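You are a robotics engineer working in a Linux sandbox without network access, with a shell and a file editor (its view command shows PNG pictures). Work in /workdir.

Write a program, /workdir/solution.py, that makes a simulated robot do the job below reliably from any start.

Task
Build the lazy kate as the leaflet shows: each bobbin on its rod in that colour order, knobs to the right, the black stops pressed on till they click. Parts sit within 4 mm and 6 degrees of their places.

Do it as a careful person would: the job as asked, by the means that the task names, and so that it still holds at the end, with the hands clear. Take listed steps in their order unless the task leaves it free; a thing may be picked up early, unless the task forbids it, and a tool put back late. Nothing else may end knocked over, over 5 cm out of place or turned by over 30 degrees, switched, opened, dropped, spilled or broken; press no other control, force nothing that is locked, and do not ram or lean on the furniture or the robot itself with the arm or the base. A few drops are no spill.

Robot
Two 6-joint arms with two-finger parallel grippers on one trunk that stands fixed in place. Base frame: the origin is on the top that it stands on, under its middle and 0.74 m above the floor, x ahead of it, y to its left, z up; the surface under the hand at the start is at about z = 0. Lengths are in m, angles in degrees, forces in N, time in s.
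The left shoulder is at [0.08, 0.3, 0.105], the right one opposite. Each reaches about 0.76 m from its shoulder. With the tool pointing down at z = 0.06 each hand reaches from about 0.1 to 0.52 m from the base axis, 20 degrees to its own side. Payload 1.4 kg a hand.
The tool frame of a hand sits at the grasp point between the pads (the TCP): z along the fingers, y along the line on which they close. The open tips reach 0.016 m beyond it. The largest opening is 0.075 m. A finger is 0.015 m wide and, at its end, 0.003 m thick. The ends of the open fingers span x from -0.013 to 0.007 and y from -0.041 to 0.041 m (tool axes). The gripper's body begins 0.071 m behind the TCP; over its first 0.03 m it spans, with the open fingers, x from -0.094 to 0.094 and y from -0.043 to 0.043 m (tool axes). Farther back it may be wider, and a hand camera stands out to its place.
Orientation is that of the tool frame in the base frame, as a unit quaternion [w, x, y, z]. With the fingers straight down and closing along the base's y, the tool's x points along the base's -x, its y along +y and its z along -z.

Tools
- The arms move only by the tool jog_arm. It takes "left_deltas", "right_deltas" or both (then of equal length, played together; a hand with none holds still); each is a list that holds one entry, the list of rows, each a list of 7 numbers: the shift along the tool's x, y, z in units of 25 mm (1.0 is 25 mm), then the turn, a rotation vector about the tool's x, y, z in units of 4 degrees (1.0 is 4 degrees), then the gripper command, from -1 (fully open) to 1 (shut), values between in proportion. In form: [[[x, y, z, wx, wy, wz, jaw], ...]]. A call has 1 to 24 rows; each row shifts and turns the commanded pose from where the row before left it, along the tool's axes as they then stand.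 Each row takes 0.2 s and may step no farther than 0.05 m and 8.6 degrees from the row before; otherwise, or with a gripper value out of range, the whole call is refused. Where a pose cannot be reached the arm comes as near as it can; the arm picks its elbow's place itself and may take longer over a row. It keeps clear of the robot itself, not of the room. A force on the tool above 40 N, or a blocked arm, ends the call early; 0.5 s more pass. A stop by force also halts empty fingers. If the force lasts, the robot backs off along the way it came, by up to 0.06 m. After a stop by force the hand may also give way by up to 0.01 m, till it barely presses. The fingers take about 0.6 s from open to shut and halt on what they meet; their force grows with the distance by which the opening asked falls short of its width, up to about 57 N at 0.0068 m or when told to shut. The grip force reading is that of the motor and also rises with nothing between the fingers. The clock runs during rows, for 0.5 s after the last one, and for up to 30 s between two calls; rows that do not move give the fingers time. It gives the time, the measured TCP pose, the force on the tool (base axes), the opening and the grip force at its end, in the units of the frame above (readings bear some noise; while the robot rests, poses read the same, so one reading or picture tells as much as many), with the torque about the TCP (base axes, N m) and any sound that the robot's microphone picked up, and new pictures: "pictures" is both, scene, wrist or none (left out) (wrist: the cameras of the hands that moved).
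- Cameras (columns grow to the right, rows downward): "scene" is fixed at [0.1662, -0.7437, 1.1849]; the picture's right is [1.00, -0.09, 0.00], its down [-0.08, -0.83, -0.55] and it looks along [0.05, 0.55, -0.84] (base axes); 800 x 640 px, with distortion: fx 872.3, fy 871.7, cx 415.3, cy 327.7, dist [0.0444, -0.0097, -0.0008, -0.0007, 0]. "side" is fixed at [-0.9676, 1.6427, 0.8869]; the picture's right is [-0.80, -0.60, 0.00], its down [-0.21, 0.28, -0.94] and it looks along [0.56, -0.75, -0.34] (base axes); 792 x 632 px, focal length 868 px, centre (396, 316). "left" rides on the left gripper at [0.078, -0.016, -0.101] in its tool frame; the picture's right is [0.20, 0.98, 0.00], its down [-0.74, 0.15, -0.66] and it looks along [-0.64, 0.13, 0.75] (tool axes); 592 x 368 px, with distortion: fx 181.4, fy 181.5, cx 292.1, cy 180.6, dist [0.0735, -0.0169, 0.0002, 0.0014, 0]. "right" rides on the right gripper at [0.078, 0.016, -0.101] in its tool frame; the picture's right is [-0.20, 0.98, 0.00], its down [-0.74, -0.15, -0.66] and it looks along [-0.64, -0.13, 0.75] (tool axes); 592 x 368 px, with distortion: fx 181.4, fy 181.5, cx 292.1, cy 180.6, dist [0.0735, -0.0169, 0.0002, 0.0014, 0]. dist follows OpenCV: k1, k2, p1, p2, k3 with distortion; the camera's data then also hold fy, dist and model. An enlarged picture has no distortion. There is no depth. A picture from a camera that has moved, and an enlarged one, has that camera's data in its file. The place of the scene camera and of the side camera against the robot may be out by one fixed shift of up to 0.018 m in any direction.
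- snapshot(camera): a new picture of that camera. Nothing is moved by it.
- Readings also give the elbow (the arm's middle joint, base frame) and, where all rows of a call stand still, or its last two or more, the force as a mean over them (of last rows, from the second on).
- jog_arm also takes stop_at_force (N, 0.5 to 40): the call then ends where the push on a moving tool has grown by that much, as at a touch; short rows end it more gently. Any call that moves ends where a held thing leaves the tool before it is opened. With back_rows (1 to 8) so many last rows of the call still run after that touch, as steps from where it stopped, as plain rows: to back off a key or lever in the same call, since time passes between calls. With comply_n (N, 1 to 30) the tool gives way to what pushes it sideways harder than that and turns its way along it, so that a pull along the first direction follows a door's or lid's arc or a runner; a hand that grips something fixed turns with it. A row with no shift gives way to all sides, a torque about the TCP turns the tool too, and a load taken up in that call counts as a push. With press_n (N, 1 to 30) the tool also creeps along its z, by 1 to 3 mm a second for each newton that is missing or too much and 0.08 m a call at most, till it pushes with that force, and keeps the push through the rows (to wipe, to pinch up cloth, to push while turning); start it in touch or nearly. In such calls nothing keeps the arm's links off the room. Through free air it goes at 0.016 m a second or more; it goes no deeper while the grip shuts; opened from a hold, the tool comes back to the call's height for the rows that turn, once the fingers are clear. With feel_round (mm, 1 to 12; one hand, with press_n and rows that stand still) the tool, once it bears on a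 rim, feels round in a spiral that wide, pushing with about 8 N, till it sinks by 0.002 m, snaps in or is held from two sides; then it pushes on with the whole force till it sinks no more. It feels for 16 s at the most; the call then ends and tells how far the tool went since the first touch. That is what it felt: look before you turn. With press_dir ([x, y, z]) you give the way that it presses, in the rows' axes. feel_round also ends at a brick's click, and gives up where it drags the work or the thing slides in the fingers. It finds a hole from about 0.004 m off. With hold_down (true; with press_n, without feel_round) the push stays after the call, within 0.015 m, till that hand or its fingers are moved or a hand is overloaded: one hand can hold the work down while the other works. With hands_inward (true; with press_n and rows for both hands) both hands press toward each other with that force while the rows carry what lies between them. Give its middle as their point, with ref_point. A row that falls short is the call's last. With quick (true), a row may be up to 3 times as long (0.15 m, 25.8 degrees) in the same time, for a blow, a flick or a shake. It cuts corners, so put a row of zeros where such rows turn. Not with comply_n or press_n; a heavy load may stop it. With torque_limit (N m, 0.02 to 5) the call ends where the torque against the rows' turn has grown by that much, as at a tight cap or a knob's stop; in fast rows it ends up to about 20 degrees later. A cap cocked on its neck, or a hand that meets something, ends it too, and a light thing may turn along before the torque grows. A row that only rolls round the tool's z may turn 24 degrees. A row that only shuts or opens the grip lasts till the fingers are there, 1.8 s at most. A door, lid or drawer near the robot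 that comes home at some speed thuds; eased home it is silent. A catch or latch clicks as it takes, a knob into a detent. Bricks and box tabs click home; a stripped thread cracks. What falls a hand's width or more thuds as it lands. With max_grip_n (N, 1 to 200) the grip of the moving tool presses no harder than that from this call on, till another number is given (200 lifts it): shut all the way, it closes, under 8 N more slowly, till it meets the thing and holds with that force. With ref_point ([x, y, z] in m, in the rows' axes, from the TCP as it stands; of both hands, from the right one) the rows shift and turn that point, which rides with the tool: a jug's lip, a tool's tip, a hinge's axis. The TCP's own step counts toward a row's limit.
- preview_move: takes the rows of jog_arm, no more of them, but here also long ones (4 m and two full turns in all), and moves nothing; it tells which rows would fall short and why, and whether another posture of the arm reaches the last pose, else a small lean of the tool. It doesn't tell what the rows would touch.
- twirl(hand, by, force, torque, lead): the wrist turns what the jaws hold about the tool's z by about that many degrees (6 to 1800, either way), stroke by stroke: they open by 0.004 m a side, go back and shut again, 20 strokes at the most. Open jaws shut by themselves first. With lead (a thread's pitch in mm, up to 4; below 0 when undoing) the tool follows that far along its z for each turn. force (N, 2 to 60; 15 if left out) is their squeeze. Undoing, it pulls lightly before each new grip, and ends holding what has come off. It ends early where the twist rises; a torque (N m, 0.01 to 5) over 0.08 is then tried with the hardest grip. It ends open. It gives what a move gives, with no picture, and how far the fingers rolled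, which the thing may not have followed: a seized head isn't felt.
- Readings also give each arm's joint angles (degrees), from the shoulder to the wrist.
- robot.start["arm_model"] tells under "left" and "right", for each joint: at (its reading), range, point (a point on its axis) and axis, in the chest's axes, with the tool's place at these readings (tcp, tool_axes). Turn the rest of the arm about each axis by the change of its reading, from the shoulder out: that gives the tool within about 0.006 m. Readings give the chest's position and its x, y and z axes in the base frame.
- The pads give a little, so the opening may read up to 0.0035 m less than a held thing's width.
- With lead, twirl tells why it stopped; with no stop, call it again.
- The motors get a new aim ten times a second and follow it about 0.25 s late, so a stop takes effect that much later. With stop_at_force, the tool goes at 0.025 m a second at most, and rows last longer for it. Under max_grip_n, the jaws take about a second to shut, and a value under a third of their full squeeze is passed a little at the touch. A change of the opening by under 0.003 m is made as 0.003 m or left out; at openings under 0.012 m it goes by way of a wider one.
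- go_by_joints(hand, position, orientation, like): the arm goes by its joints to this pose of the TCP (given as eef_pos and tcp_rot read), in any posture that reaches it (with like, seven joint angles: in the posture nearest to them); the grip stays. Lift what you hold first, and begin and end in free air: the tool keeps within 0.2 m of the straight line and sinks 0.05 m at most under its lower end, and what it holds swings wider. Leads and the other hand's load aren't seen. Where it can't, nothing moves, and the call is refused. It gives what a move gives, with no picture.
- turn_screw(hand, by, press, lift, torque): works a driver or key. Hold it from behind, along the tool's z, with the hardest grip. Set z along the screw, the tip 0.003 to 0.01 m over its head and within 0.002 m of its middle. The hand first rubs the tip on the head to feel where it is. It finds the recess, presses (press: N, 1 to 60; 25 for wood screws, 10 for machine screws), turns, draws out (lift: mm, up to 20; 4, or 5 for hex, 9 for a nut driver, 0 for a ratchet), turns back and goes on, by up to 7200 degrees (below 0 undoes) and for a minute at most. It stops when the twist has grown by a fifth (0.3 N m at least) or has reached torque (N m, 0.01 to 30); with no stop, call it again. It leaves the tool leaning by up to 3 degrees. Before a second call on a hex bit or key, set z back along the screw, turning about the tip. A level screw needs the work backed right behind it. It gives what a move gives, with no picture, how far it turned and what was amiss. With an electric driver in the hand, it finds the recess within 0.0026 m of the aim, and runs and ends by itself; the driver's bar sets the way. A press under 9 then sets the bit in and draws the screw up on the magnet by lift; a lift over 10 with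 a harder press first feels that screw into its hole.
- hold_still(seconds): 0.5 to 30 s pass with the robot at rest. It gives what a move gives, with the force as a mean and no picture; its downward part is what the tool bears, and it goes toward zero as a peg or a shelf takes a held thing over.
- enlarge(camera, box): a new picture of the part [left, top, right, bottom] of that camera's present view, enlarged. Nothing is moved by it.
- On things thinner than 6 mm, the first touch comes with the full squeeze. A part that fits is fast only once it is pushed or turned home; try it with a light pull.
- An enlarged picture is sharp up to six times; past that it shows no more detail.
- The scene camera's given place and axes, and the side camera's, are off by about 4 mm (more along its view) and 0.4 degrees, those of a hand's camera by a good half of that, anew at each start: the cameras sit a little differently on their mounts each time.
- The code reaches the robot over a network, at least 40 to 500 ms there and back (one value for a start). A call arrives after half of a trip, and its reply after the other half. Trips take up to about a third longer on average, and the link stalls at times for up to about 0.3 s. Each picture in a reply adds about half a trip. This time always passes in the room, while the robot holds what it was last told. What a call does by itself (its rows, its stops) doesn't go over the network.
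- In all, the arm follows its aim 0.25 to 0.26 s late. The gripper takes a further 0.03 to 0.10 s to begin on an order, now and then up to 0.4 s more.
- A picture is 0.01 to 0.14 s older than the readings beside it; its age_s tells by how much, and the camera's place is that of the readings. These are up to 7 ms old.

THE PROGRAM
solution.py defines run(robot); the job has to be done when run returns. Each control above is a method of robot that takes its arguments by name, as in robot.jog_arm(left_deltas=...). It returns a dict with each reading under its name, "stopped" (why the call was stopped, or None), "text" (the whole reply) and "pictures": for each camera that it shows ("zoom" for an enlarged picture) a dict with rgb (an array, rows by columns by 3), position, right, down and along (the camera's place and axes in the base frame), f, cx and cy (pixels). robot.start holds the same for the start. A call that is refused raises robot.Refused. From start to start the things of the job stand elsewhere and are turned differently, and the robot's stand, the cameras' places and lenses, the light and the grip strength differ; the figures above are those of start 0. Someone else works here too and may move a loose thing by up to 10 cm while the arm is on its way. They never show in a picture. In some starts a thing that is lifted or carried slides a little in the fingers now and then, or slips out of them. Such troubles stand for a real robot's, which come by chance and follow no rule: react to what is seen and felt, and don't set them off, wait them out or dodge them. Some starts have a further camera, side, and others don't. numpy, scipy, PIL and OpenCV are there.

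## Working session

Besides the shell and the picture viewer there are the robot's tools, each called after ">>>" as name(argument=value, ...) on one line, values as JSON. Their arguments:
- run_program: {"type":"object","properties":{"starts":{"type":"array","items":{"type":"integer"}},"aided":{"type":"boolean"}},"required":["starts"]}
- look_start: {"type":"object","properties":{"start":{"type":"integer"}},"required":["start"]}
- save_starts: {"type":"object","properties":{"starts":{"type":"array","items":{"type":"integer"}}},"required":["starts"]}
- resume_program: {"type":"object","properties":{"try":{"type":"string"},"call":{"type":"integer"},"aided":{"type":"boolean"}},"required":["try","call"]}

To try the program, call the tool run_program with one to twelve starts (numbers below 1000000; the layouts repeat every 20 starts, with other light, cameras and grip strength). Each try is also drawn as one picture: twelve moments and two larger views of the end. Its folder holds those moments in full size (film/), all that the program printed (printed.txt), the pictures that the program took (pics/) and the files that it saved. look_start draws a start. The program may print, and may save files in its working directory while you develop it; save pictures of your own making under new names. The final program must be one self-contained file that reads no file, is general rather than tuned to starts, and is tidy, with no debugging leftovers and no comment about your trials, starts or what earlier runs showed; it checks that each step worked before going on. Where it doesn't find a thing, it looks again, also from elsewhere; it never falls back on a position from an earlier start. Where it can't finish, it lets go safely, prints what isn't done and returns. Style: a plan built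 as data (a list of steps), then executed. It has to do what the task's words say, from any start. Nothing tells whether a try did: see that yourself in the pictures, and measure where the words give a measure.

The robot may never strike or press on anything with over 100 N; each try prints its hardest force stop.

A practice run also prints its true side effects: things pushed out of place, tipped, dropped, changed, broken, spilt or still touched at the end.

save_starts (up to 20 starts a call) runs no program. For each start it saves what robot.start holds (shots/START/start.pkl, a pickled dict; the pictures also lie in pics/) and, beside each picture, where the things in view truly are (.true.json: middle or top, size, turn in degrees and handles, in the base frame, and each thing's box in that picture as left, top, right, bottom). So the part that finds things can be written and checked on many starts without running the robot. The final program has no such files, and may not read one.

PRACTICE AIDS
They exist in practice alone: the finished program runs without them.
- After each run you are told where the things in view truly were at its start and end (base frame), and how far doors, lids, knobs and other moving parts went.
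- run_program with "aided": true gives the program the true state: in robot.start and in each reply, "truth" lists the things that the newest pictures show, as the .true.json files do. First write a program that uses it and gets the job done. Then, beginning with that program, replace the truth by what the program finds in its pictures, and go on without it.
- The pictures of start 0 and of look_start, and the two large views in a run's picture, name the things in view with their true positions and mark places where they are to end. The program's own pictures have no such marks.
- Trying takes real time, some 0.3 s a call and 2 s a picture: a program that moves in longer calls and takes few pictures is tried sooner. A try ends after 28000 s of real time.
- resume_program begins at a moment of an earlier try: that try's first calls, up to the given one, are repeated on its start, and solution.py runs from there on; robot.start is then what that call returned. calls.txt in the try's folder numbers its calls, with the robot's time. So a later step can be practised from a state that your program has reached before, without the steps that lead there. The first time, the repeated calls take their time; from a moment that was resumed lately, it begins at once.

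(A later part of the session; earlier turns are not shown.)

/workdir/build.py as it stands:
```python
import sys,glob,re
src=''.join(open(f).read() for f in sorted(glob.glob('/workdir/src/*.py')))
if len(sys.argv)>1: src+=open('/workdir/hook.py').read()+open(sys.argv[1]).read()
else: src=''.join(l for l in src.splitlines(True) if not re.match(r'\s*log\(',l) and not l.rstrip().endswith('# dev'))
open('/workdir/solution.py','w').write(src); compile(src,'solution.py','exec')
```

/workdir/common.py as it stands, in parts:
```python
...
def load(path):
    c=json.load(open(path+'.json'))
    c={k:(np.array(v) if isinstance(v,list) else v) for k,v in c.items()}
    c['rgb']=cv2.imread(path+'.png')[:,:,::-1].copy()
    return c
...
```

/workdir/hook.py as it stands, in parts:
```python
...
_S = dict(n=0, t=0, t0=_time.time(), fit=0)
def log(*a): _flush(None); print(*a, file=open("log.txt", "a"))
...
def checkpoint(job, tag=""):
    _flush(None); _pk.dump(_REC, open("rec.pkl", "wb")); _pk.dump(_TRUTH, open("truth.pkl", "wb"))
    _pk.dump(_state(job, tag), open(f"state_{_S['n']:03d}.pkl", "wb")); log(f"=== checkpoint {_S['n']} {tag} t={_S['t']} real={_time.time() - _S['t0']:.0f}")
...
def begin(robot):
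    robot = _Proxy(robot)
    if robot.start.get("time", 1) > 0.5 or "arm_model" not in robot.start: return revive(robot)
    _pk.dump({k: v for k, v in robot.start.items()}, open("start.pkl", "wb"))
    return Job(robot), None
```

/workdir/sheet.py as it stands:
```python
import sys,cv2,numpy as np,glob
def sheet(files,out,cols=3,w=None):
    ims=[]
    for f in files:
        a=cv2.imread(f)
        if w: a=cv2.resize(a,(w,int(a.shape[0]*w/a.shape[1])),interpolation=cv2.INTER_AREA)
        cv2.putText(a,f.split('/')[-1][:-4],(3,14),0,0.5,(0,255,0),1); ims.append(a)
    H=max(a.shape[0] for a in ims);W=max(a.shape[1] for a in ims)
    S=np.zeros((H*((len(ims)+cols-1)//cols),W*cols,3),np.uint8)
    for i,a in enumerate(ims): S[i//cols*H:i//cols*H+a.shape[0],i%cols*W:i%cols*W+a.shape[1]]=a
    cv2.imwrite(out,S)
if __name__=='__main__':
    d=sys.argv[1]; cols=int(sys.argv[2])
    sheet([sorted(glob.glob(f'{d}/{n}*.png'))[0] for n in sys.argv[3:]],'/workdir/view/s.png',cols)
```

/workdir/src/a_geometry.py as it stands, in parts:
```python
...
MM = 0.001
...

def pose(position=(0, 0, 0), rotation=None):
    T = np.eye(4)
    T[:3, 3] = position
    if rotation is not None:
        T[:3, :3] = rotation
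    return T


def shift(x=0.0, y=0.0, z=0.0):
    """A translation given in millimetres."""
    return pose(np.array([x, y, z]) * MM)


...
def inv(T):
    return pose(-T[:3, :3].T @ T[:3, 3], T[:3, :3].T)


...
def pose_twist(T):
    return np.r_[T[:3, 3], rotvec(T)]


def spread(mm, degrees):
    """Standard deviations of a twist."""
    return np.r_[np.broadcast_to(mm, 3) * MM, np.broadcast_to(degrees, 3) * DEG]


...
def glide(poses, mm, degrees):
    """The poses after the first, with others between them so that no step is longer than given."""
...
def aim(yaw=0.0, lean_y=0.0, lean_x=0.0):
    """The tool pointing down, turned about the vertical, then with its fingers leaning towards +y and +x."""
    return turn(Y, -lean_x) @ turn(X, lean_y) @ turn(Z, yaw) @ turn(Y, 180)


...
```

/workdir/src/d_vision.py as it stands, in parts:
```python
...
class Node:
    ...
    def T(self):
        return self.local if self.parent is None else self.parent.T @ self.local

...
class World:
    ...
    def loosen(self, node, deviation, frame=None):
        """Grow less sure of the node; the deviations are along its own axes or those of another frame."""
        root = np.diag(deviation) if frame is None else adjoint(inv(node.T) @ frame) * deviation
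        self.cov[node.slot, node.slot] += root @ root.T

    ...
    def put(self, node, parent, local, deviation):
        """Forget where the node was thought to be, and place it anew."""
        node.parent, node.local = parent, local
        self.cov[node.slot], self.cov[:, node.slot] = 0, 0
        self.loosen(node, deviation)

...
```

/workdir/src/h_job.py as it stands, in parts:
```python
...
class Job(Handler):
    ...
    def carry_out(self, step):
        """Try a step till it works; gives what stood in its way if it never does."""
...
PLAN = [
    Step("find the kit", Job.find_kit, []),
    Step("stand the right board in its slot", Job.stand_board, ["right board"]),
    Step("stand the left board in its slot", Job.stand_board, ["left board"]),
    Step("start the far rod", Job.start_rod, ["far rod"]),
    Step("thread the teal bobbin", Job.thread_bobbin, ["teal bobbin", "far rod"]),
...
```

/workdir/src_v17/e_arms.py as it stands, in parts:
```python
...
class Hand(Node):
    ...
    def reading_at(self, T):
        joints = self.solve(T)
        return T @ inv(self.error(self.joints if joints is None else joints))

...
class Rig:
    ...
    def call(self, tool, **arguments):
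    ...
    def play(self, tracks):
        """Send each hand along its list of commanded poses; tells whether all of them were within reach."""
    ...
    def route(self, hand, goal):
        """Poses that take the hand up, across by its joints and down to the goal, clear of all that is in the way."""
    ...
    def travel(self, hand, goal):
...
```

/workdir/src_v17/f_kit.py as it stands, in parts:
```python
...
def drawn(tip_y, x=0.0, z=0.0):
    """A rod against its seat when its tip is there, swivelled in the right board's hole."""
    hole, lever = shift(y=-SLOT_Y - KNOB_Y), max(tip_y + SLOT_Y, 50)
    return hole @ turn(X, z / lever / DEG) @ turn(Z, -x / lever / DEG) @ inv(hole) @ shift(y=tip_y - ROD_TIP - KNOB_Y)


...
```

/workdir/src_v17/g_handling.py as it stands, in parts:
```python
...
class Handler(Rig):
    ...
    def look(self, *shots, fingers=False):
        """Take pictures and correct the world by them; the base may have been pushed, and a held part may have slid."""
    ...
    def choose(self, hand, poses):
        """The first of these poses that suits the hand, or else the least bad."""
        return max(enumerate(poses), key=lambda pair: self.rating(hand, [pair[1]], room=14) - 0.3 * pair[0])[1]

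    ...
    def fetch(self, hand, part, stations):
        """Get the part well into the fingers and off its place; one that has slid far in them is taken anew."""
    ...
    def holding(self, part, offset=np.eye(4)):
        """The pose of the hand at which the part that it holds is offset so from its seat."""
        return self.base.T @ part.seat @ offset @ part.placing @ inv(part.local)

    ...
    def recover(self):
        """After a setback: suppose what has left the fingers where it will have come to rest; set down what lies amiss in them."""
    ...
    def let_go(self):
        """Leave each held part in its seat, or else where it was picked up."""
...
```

View /workdir/view/s.png

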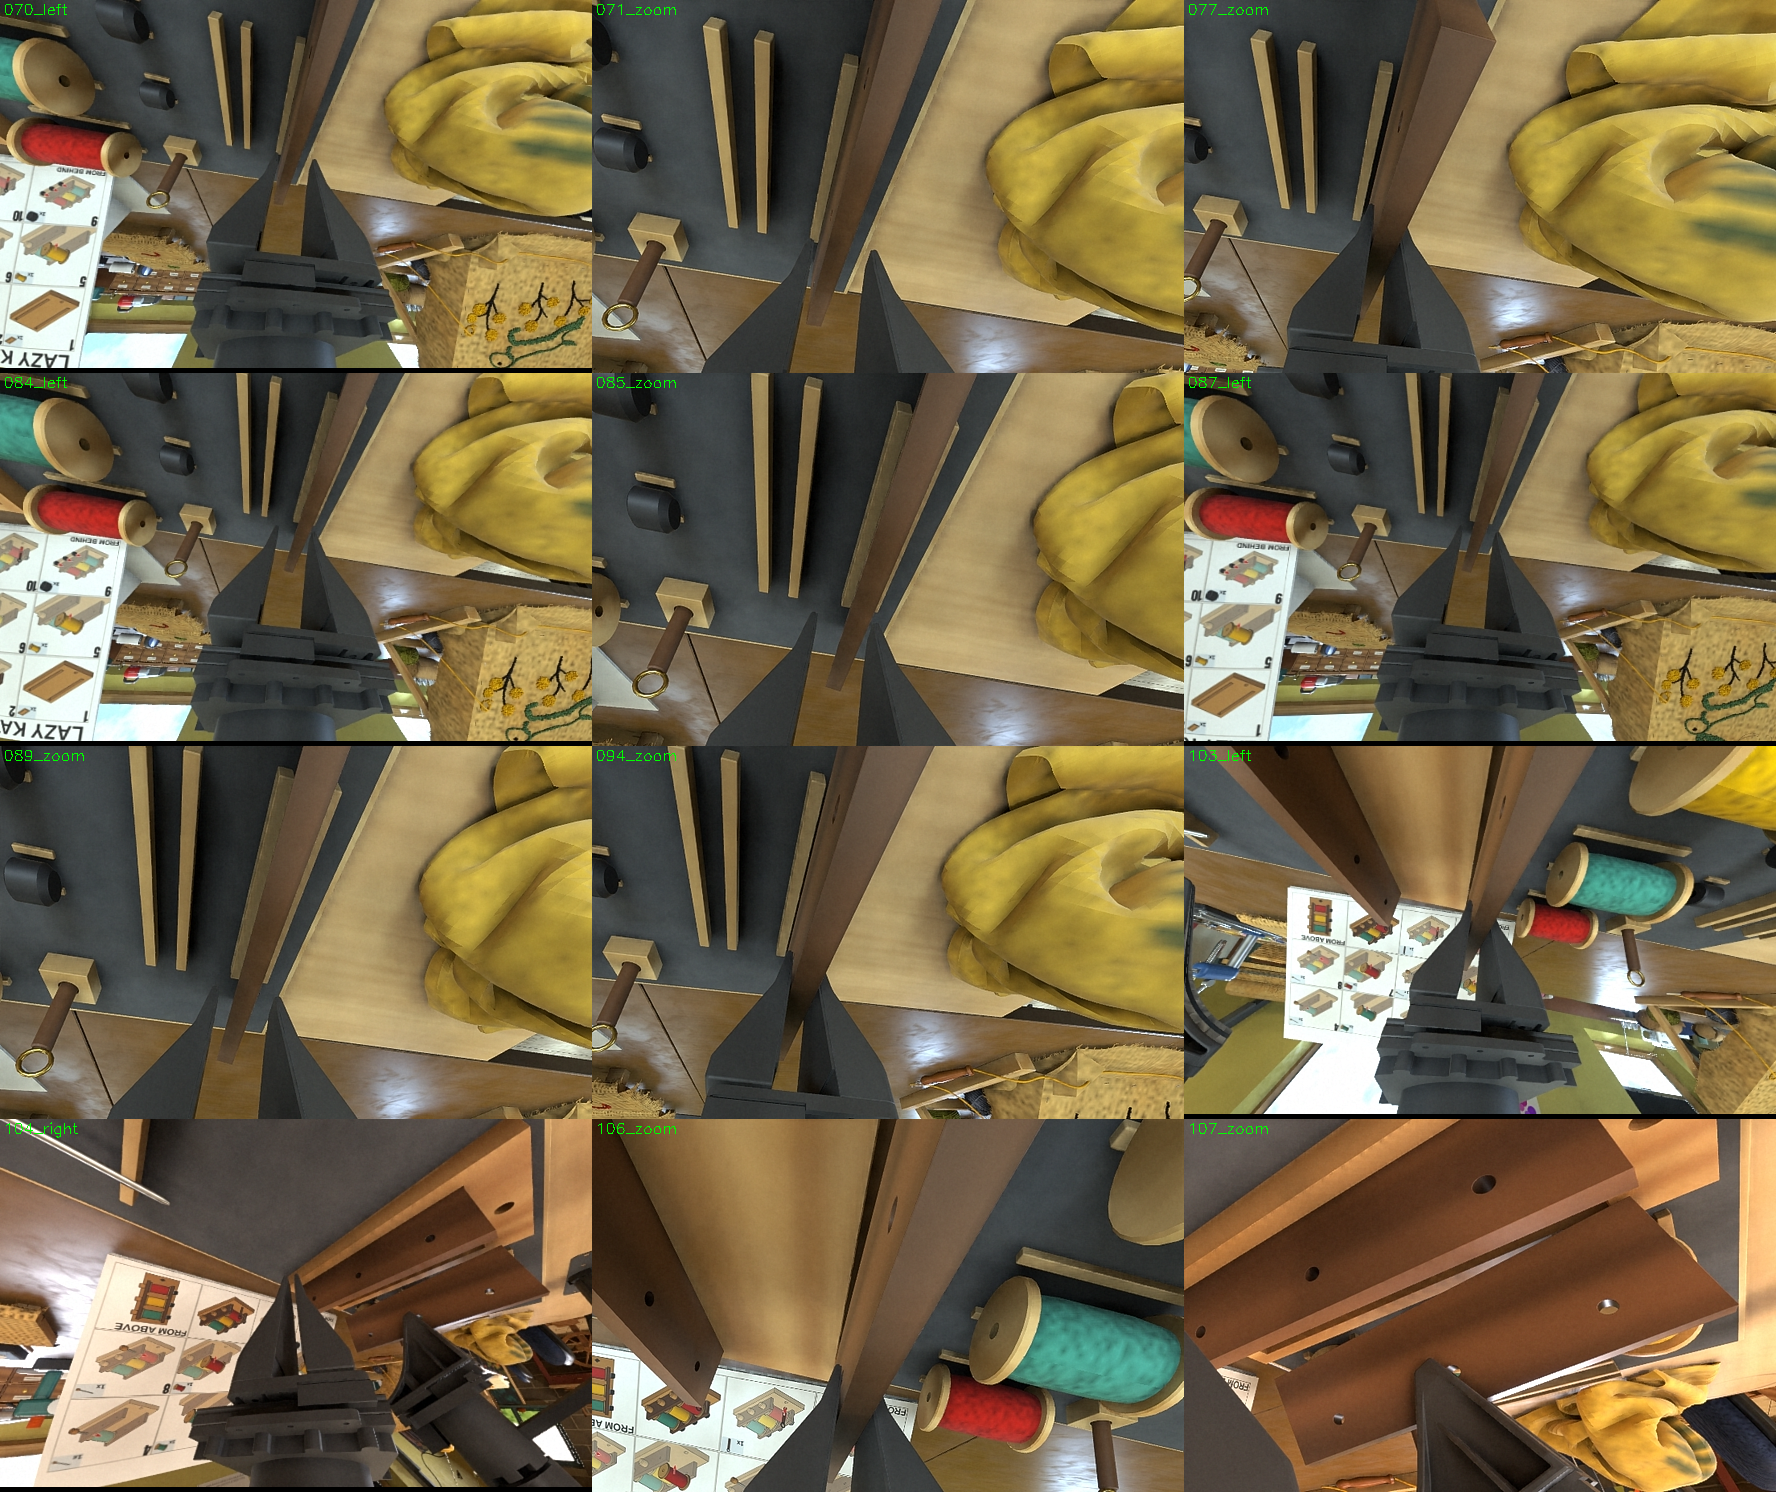

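```bash
cd /workdir && sed -n 36,110p runs/018_start120/calls.txt | awk '{printf "%s:%s:%s ",$1,$2,substr($4,1,3)}'; echo; python3 - <<'E'
from sheet import sheet
import glob
f=sorted(glob.glob('runs/018_start120/pics/*.png'))
f=[x for x in f if 48<=int(x.split('/')[-1][:3])<=135]
print([x.split('/')[-1][:-4] for x in f])
sheet(f[:20],'view/s.png',4,480)
E
```

```text
36:78.1:jog 37:79.5:jog 38:80.0:enl 39:80.6:enl 40:86.8:jog 41:88.8:jog 42:89.2:enl 43:89.9:enl 44:97.7:jog 45:98.2:sna 46:98.9:enl 47:102.5:jog 48:103.8:jog 49:104.9:jog 50:106.4:jog 51:108.1:jog 52:108.6:enl 53:112.2:jog 54:117.6:jog 55:119.1:jog 56:121.5:jog 57:121.9:sna 58:122.4:enl 59:132.3:jog 60:132.7:sna 61:133.3:enl 62:140.6:enl 63:162.7:enl 64:167.7:jog 65:168.1:sna 66:168.7:enl 67:176.3:jog 68:177.4:jog 69:178.5:jog 70:180.1:jog 71:181.8:jog 72:182.3:enl 73:187.1:jog 74:187.7:sna 75:188.4:sna 76:191.5:jog 77:191.9:enl 78:192.5:enl 79:197.9:jog 80:199.1:jog 81:203.5:jog 82:204.0:enl 83:204.6:enl 84:208.2:jog 85:208.6:enl 86:209.2:enl 87:211.4:jog 88:212.8:jog 89:213.9:jog 90:215.2:jog 91:220.6:jog 92:220.9:enl 93:221.6:enl 94:228.9:jog 95:230.9:jog 96:232.9:jog 97:234.4:jog 98:234.8:enl 99:235.4:enl 100:241.5:jog 101:243.5:jog 102:243.9:enl 103:244.5:enl 104:252.4:jog 105:253.0:sna 106:253.6:enl 107:256.3:jog 108:257.5:jog 109:259.3:jog 110:261.1:jog 
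['050_zoom', '051_zoom', '055_zoom', '056_zoom', '059_left', '060_zoom', '067_zoom', '074_left', '075_zoom', '078_left', '079_zoom', '080_zoom', '082_zoom', '085_left', '086_zoom', '093_zoom', '096_left', '097_right', '099_zoom', '100_zoom', '105_zoom', '106_zoom', '108_zoom', '110_zoom', '117_zoom', '118_zoom', '124_zoom', '125_zoom', '128_zoom', '129_zoom', '132_right', '133_zoom']
```

View /workdir/view/s.png

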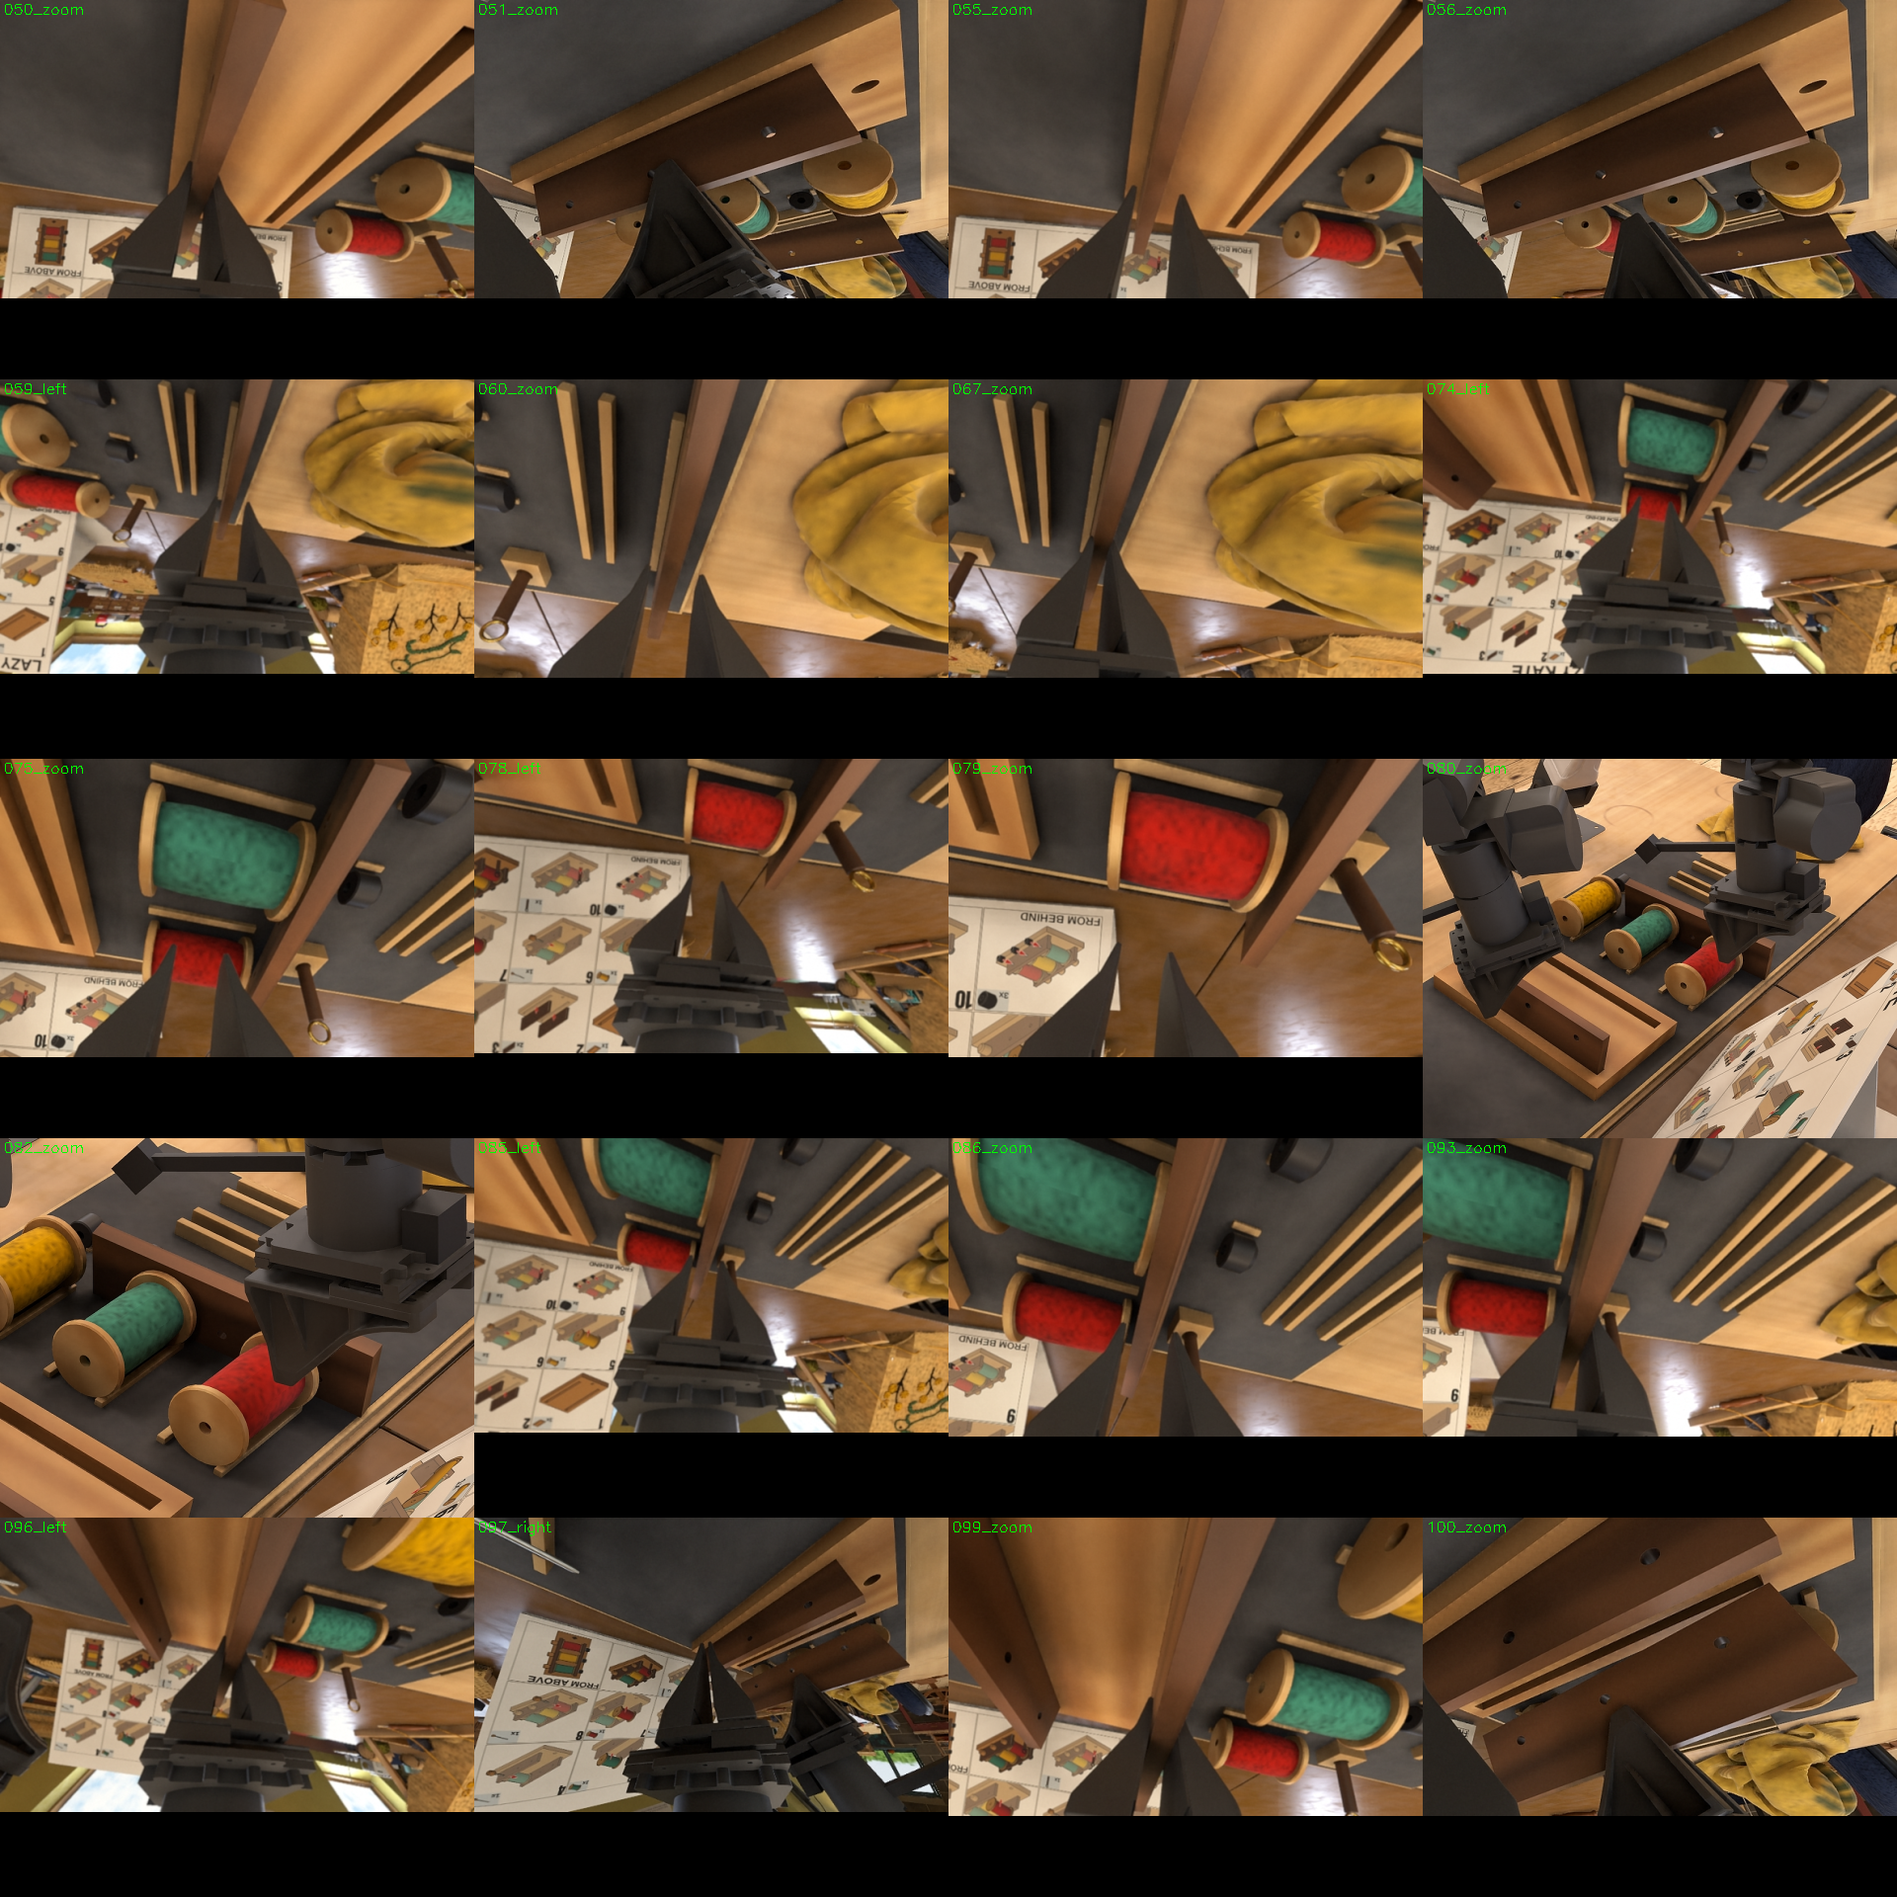

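```bash
cd /workdir && sed -n 70,260p runs/018_start115/calls.txt | awk '{printf "%s:%s:%s ",$1,int($2),substr($4,1,1)}'; echo; python3 - <<'E'
from sheet import sheet
import glob
f=sorted(glob.glob('runs/018_start115/pics/*.png'))
f=[x for x in f if 95<=int(x.split('/')[-1][:3])<=200]
print([x.split('/')[-1][:-4] for x in f])
sheet(f[:24],'view/s.png',4,480)
E
```

```text
70:127:j 71:127:e 72:127:e 73:134:j 74:135:j 75:136:e 76:136:e 77:142:j 78:142:s 79:142:e 80:144:j 81:145:j 82:147:j 83:148:j 84:148:e 85:152:j 86:153:j 87:154:j 88:156:j 89:157:j 90:157:s 91:157:e 92:160:j 93:160:j 94:162:j 95:163:j 96:163:e 97:167:j 98:170:j 99:171:s 100:171:s 101:174:j 102:174:e 103:174:e 104:178:j 105:179:j 106:180:j 107:180:j 108:181:e 109:181:e 110:184:j 111:185:j 112:186:j 113:186:j 114:187:e 115:187:e 116:190:j 117:192:j 118:192:e 119:192:e 120:200:j 121:200:s 122:200:e 123:204:j 124:205:j 125:205:j 126:207:j 127:209:j 128:209:e 129:214:j 130:214:e 131:214:e 132:214:e 133:217:j 134:218:j 135:220:j 136:222:j 137:222:e 138:222:e 139:223:e 140:230:j 141:232:j 142:232:j 143:234:j 144:236:j 145:242:j 146:244:j 147:245:j 148:246:j 149:248:j 150:249:s 151:249:e 152:255:j 153:255:s 154:256:e 155:258:j 156:259:j 157:261:j 158:261:e 159:267:j 160:271:j 161:271:s 162:271:s 163:273:j 164:273:e 165:274:e 166:275:j 167:276:j 168:277:j 169:277:j 170:279:j 171:280:e 172:280:e 173:286:j 174:287:s 175:287:e 176:290:j 177:291:j 178:293:j 179:294:j 180:295:e 181:299:j 182:299:e 183:299:e 184:299:e 185:301:j 186:302:j 187:304:j 188:306:j 189:306:e 190:306:e 191:306:e 192:312:j 193:314:j 194:316:j 195:316:e 196:317:e 197:317:e 198:322:j 199:324:j 200:327:j 201:329:j 202:329:e 203:329:e 204:331:j 205:332:j 206:333:j 207:334:j 208:336:j 209:336:e 210:336:e 211:340:j 212:340:e 213:340:e 214:343:j 215:344:j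 216:346:j 217:350:j 218:350:s 219:351:e 220:354:j 221:354:j 222:355:j 223:356:j 224:357:j 225:358:j 226:360:j 227:360:e 228:365:j 229:366:j 230:367:j 231:369:j 232:369:s 233:369:e 234:372:j 235:373:j 236:374:j 237:375:j 238:376:j 239:377:j 240:377:e 241:382:j 242:383:j 243:384:j 244:386:j 245:386:s 246:386:e 247:389:j 248:389:j 249:390:j 250:392:j 251:393:j 252:393:e 253:397:j 254:398:j 255:400:j 256:401:j 257:401:s 258:401:e 259:404:j 260:405:j 
['095_zoom', '098_right', '099_zoom', '104_zoom', '111_right', '112_zoom', '118_zoom', '122_left', '123_right', '125_zoom', '126_zoom', '132_zoom', '133_zoom', '138_zoom', '139_zoom', '143_zoom', '144_zoom', '147_left', '148_zoom', '154_zoom', '157_zoom', '158_zoom', '159_zoom', '164_zoom', '165_zoom', '166_zoom', '179_right', '180_zoom', '182_right', '183_zoom', '188_zoom', '191_left', '192_right', '195_zoom', '196_zoom']
```

View /workdir/view/s.png

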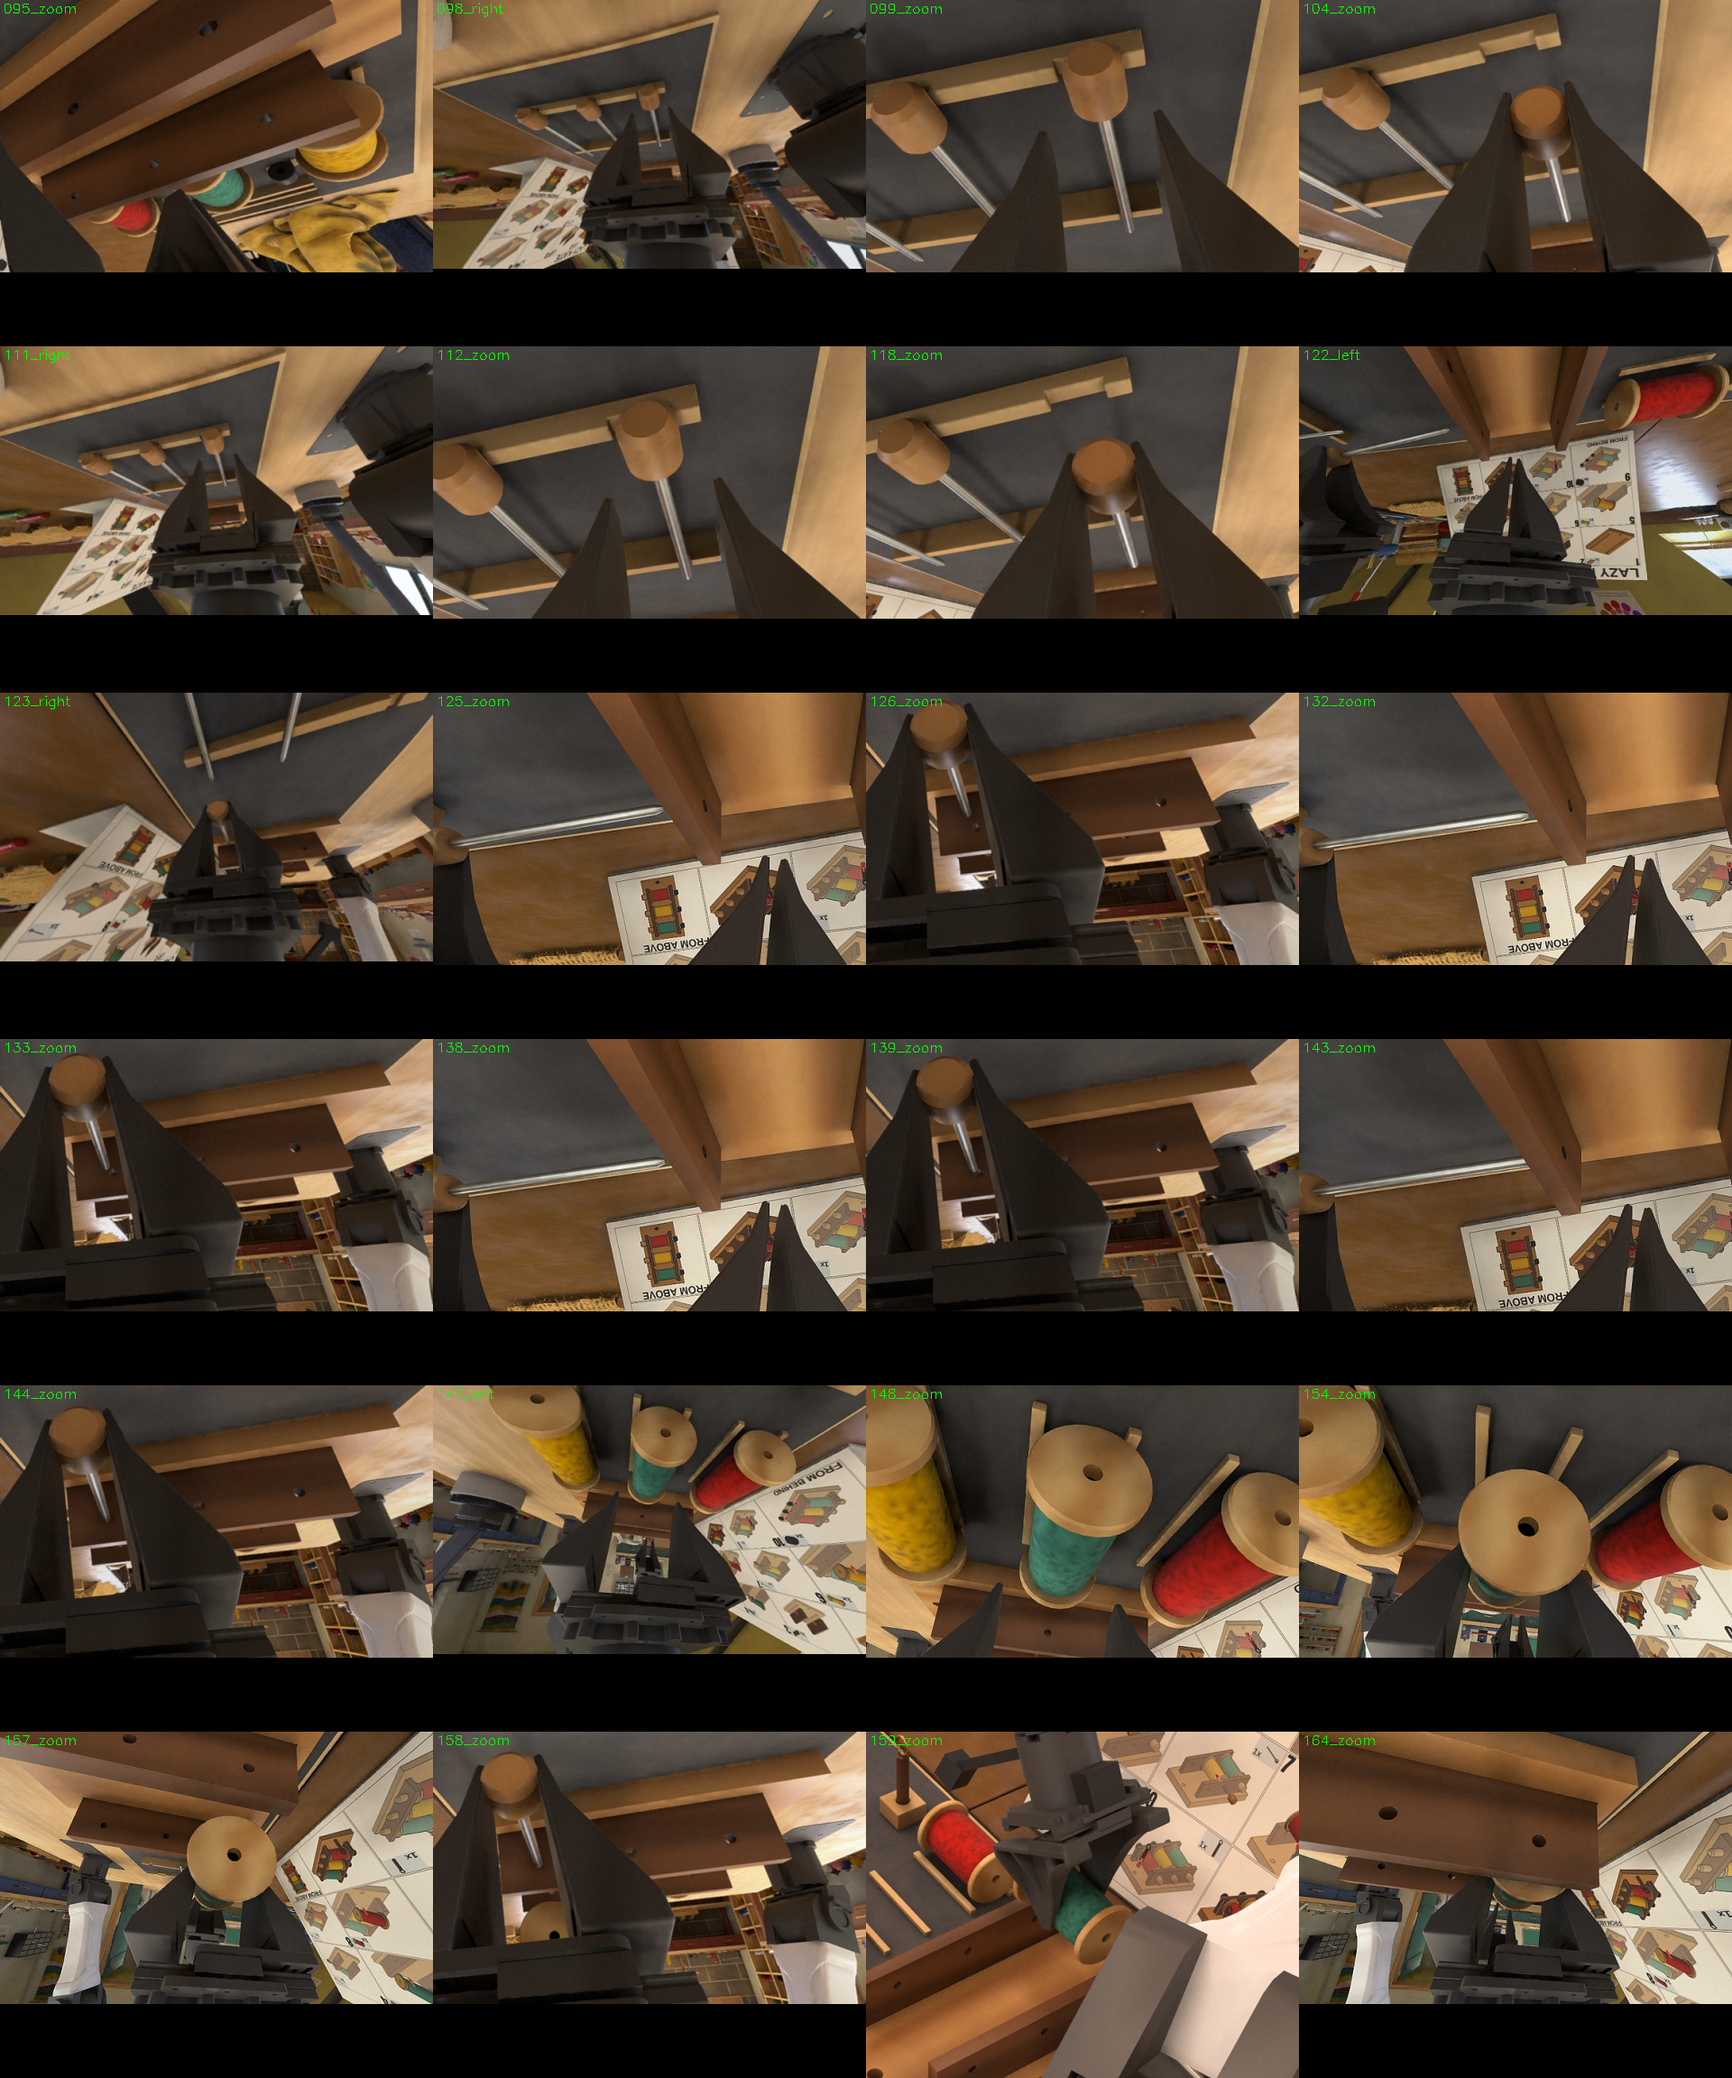

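```bash
cd /workdir && python3 - <<'E'
import json
K={s:round(json.load(open(f'runs/018_start{s}/pics/000_scene.json'))['position'][0],4) for s in (113,115,119,120,121)}
print(K)
open('x7.py','w').write('''KEYS = %r
''' % {v:k for k,v in K.items()} + '''
def drop(j, hand, part, stations, share):
    j.fetch(hand, part, stations)
    path = j.route(hand, j.holding(part, stations[0])); k = max(int(len(path) * share), 1)
    track = glide([hand.command] + [hand.reading_at(T) for T in path[:k + 2]], 28, 8)
    if len(track) > 20: j.play({hand: track[:-8]}); track = track[-8:]
    rows = [[*(pose_twist(inv(A) @ B) / spread(25, 4)).tolist(), 1 if i < len(track) - 3 else 1 - 2 * (part.kind.width + 16) / 75] for i, (A, B) in enumerate(zip([hand.command] + track, track))]
    j.call("jog_arm", **{hand.name + "_deltas": [rows]}); hand.command = track[-1]
    hand.held = None; hand.asked_opening = 5; middle = part.T[:3, 3].copy()
    log("DROP", part.name, hand.name, _S["n"], middle / MM, round(share, 2))
    j.world.put(part, j.tray, shift(0, 0, -500), spread(0, 0))
    for aside in (70, -70):
        with suppress(Unreachable):
            j.travel(hand, j.choose(hand, [pose((*middle[:2], 0)) @ shift(-lean * 2 - 10, aside, 150) @ aim(0, 0, lean) for lean in (5, 15, 25, 35)]))
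        j.world.loosen(hand, np.r_[np.zeros(6), spread(0.3, 0.1)])
        j.look((hand.camera,), (j.scene, (*middle[:2], 0.03), 2.5)); log("SURVEY", part.name, _S["n"])
    checkpoint(j, "drop")
def run(robot):
    import traceback
    j, tag = begin(robot)
    x = float(_pk.load(open("start.pkl", "rb"))["pictures"]["scene"]["position"][0]); which = KEYS.get(round(x, 4)); log("WHICH", which)
    for k, step in enumerate(PLAN[:{115: 7, 119: 2, 121: 3, 120: 3, 113: 3}.get(which, 1)]):
        if j.carry_out(step): checkpoint(j, f"{k - 1} failed"); return
        checkpoint(j, f"{k} {step.label}")
    if which: return
    rnd = np.random.default_rng(int(abs(x) * 1e4)); P = j.parts
    small = [("far stop", [shift(y=35), np.eye(4)]), ("post", [shift(z=34), np.eye(4)]), ("teal bobbin", [shift(z=55), np.eye(4)])]
    board = [shift(0, 0, 35), np.eye(4)]
    todo = [(j.right, "far rod", [drawn(-75), np.eye(4)])] + [(j.left, *small[i]) for i in rnd.permutation(3)[:2]] + [(j.left, "right board", board), (j.left, "left board", board)]
    for hand, name, stations in todo:
        try:
            j.recover(); drop(j, hand, P[name], stations, rnd.uniform(0.6, 1) if name == "right board" else rnd.uniform(0.2, 0.7) if name == "left board" else rnd.uniform(0.15, 1))
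            if hand is j.right: j.travel(hand, j.choose(hand, [j.base.T @ shift(0, -280, 115) @ aim(0, 0, lean) for lean in (10, 20, 30)]))
        except Exception as e:
            log("FAILED", name, traceback.format_exc()); j.let_go()
    checkpoint(j, "end")
''')
E
python3 build.py x7.py
```

```text
{113: -0.2161, 115: -0.1175, 119: -0.0318, 120: 0.7293, 121: 0.6012}
```

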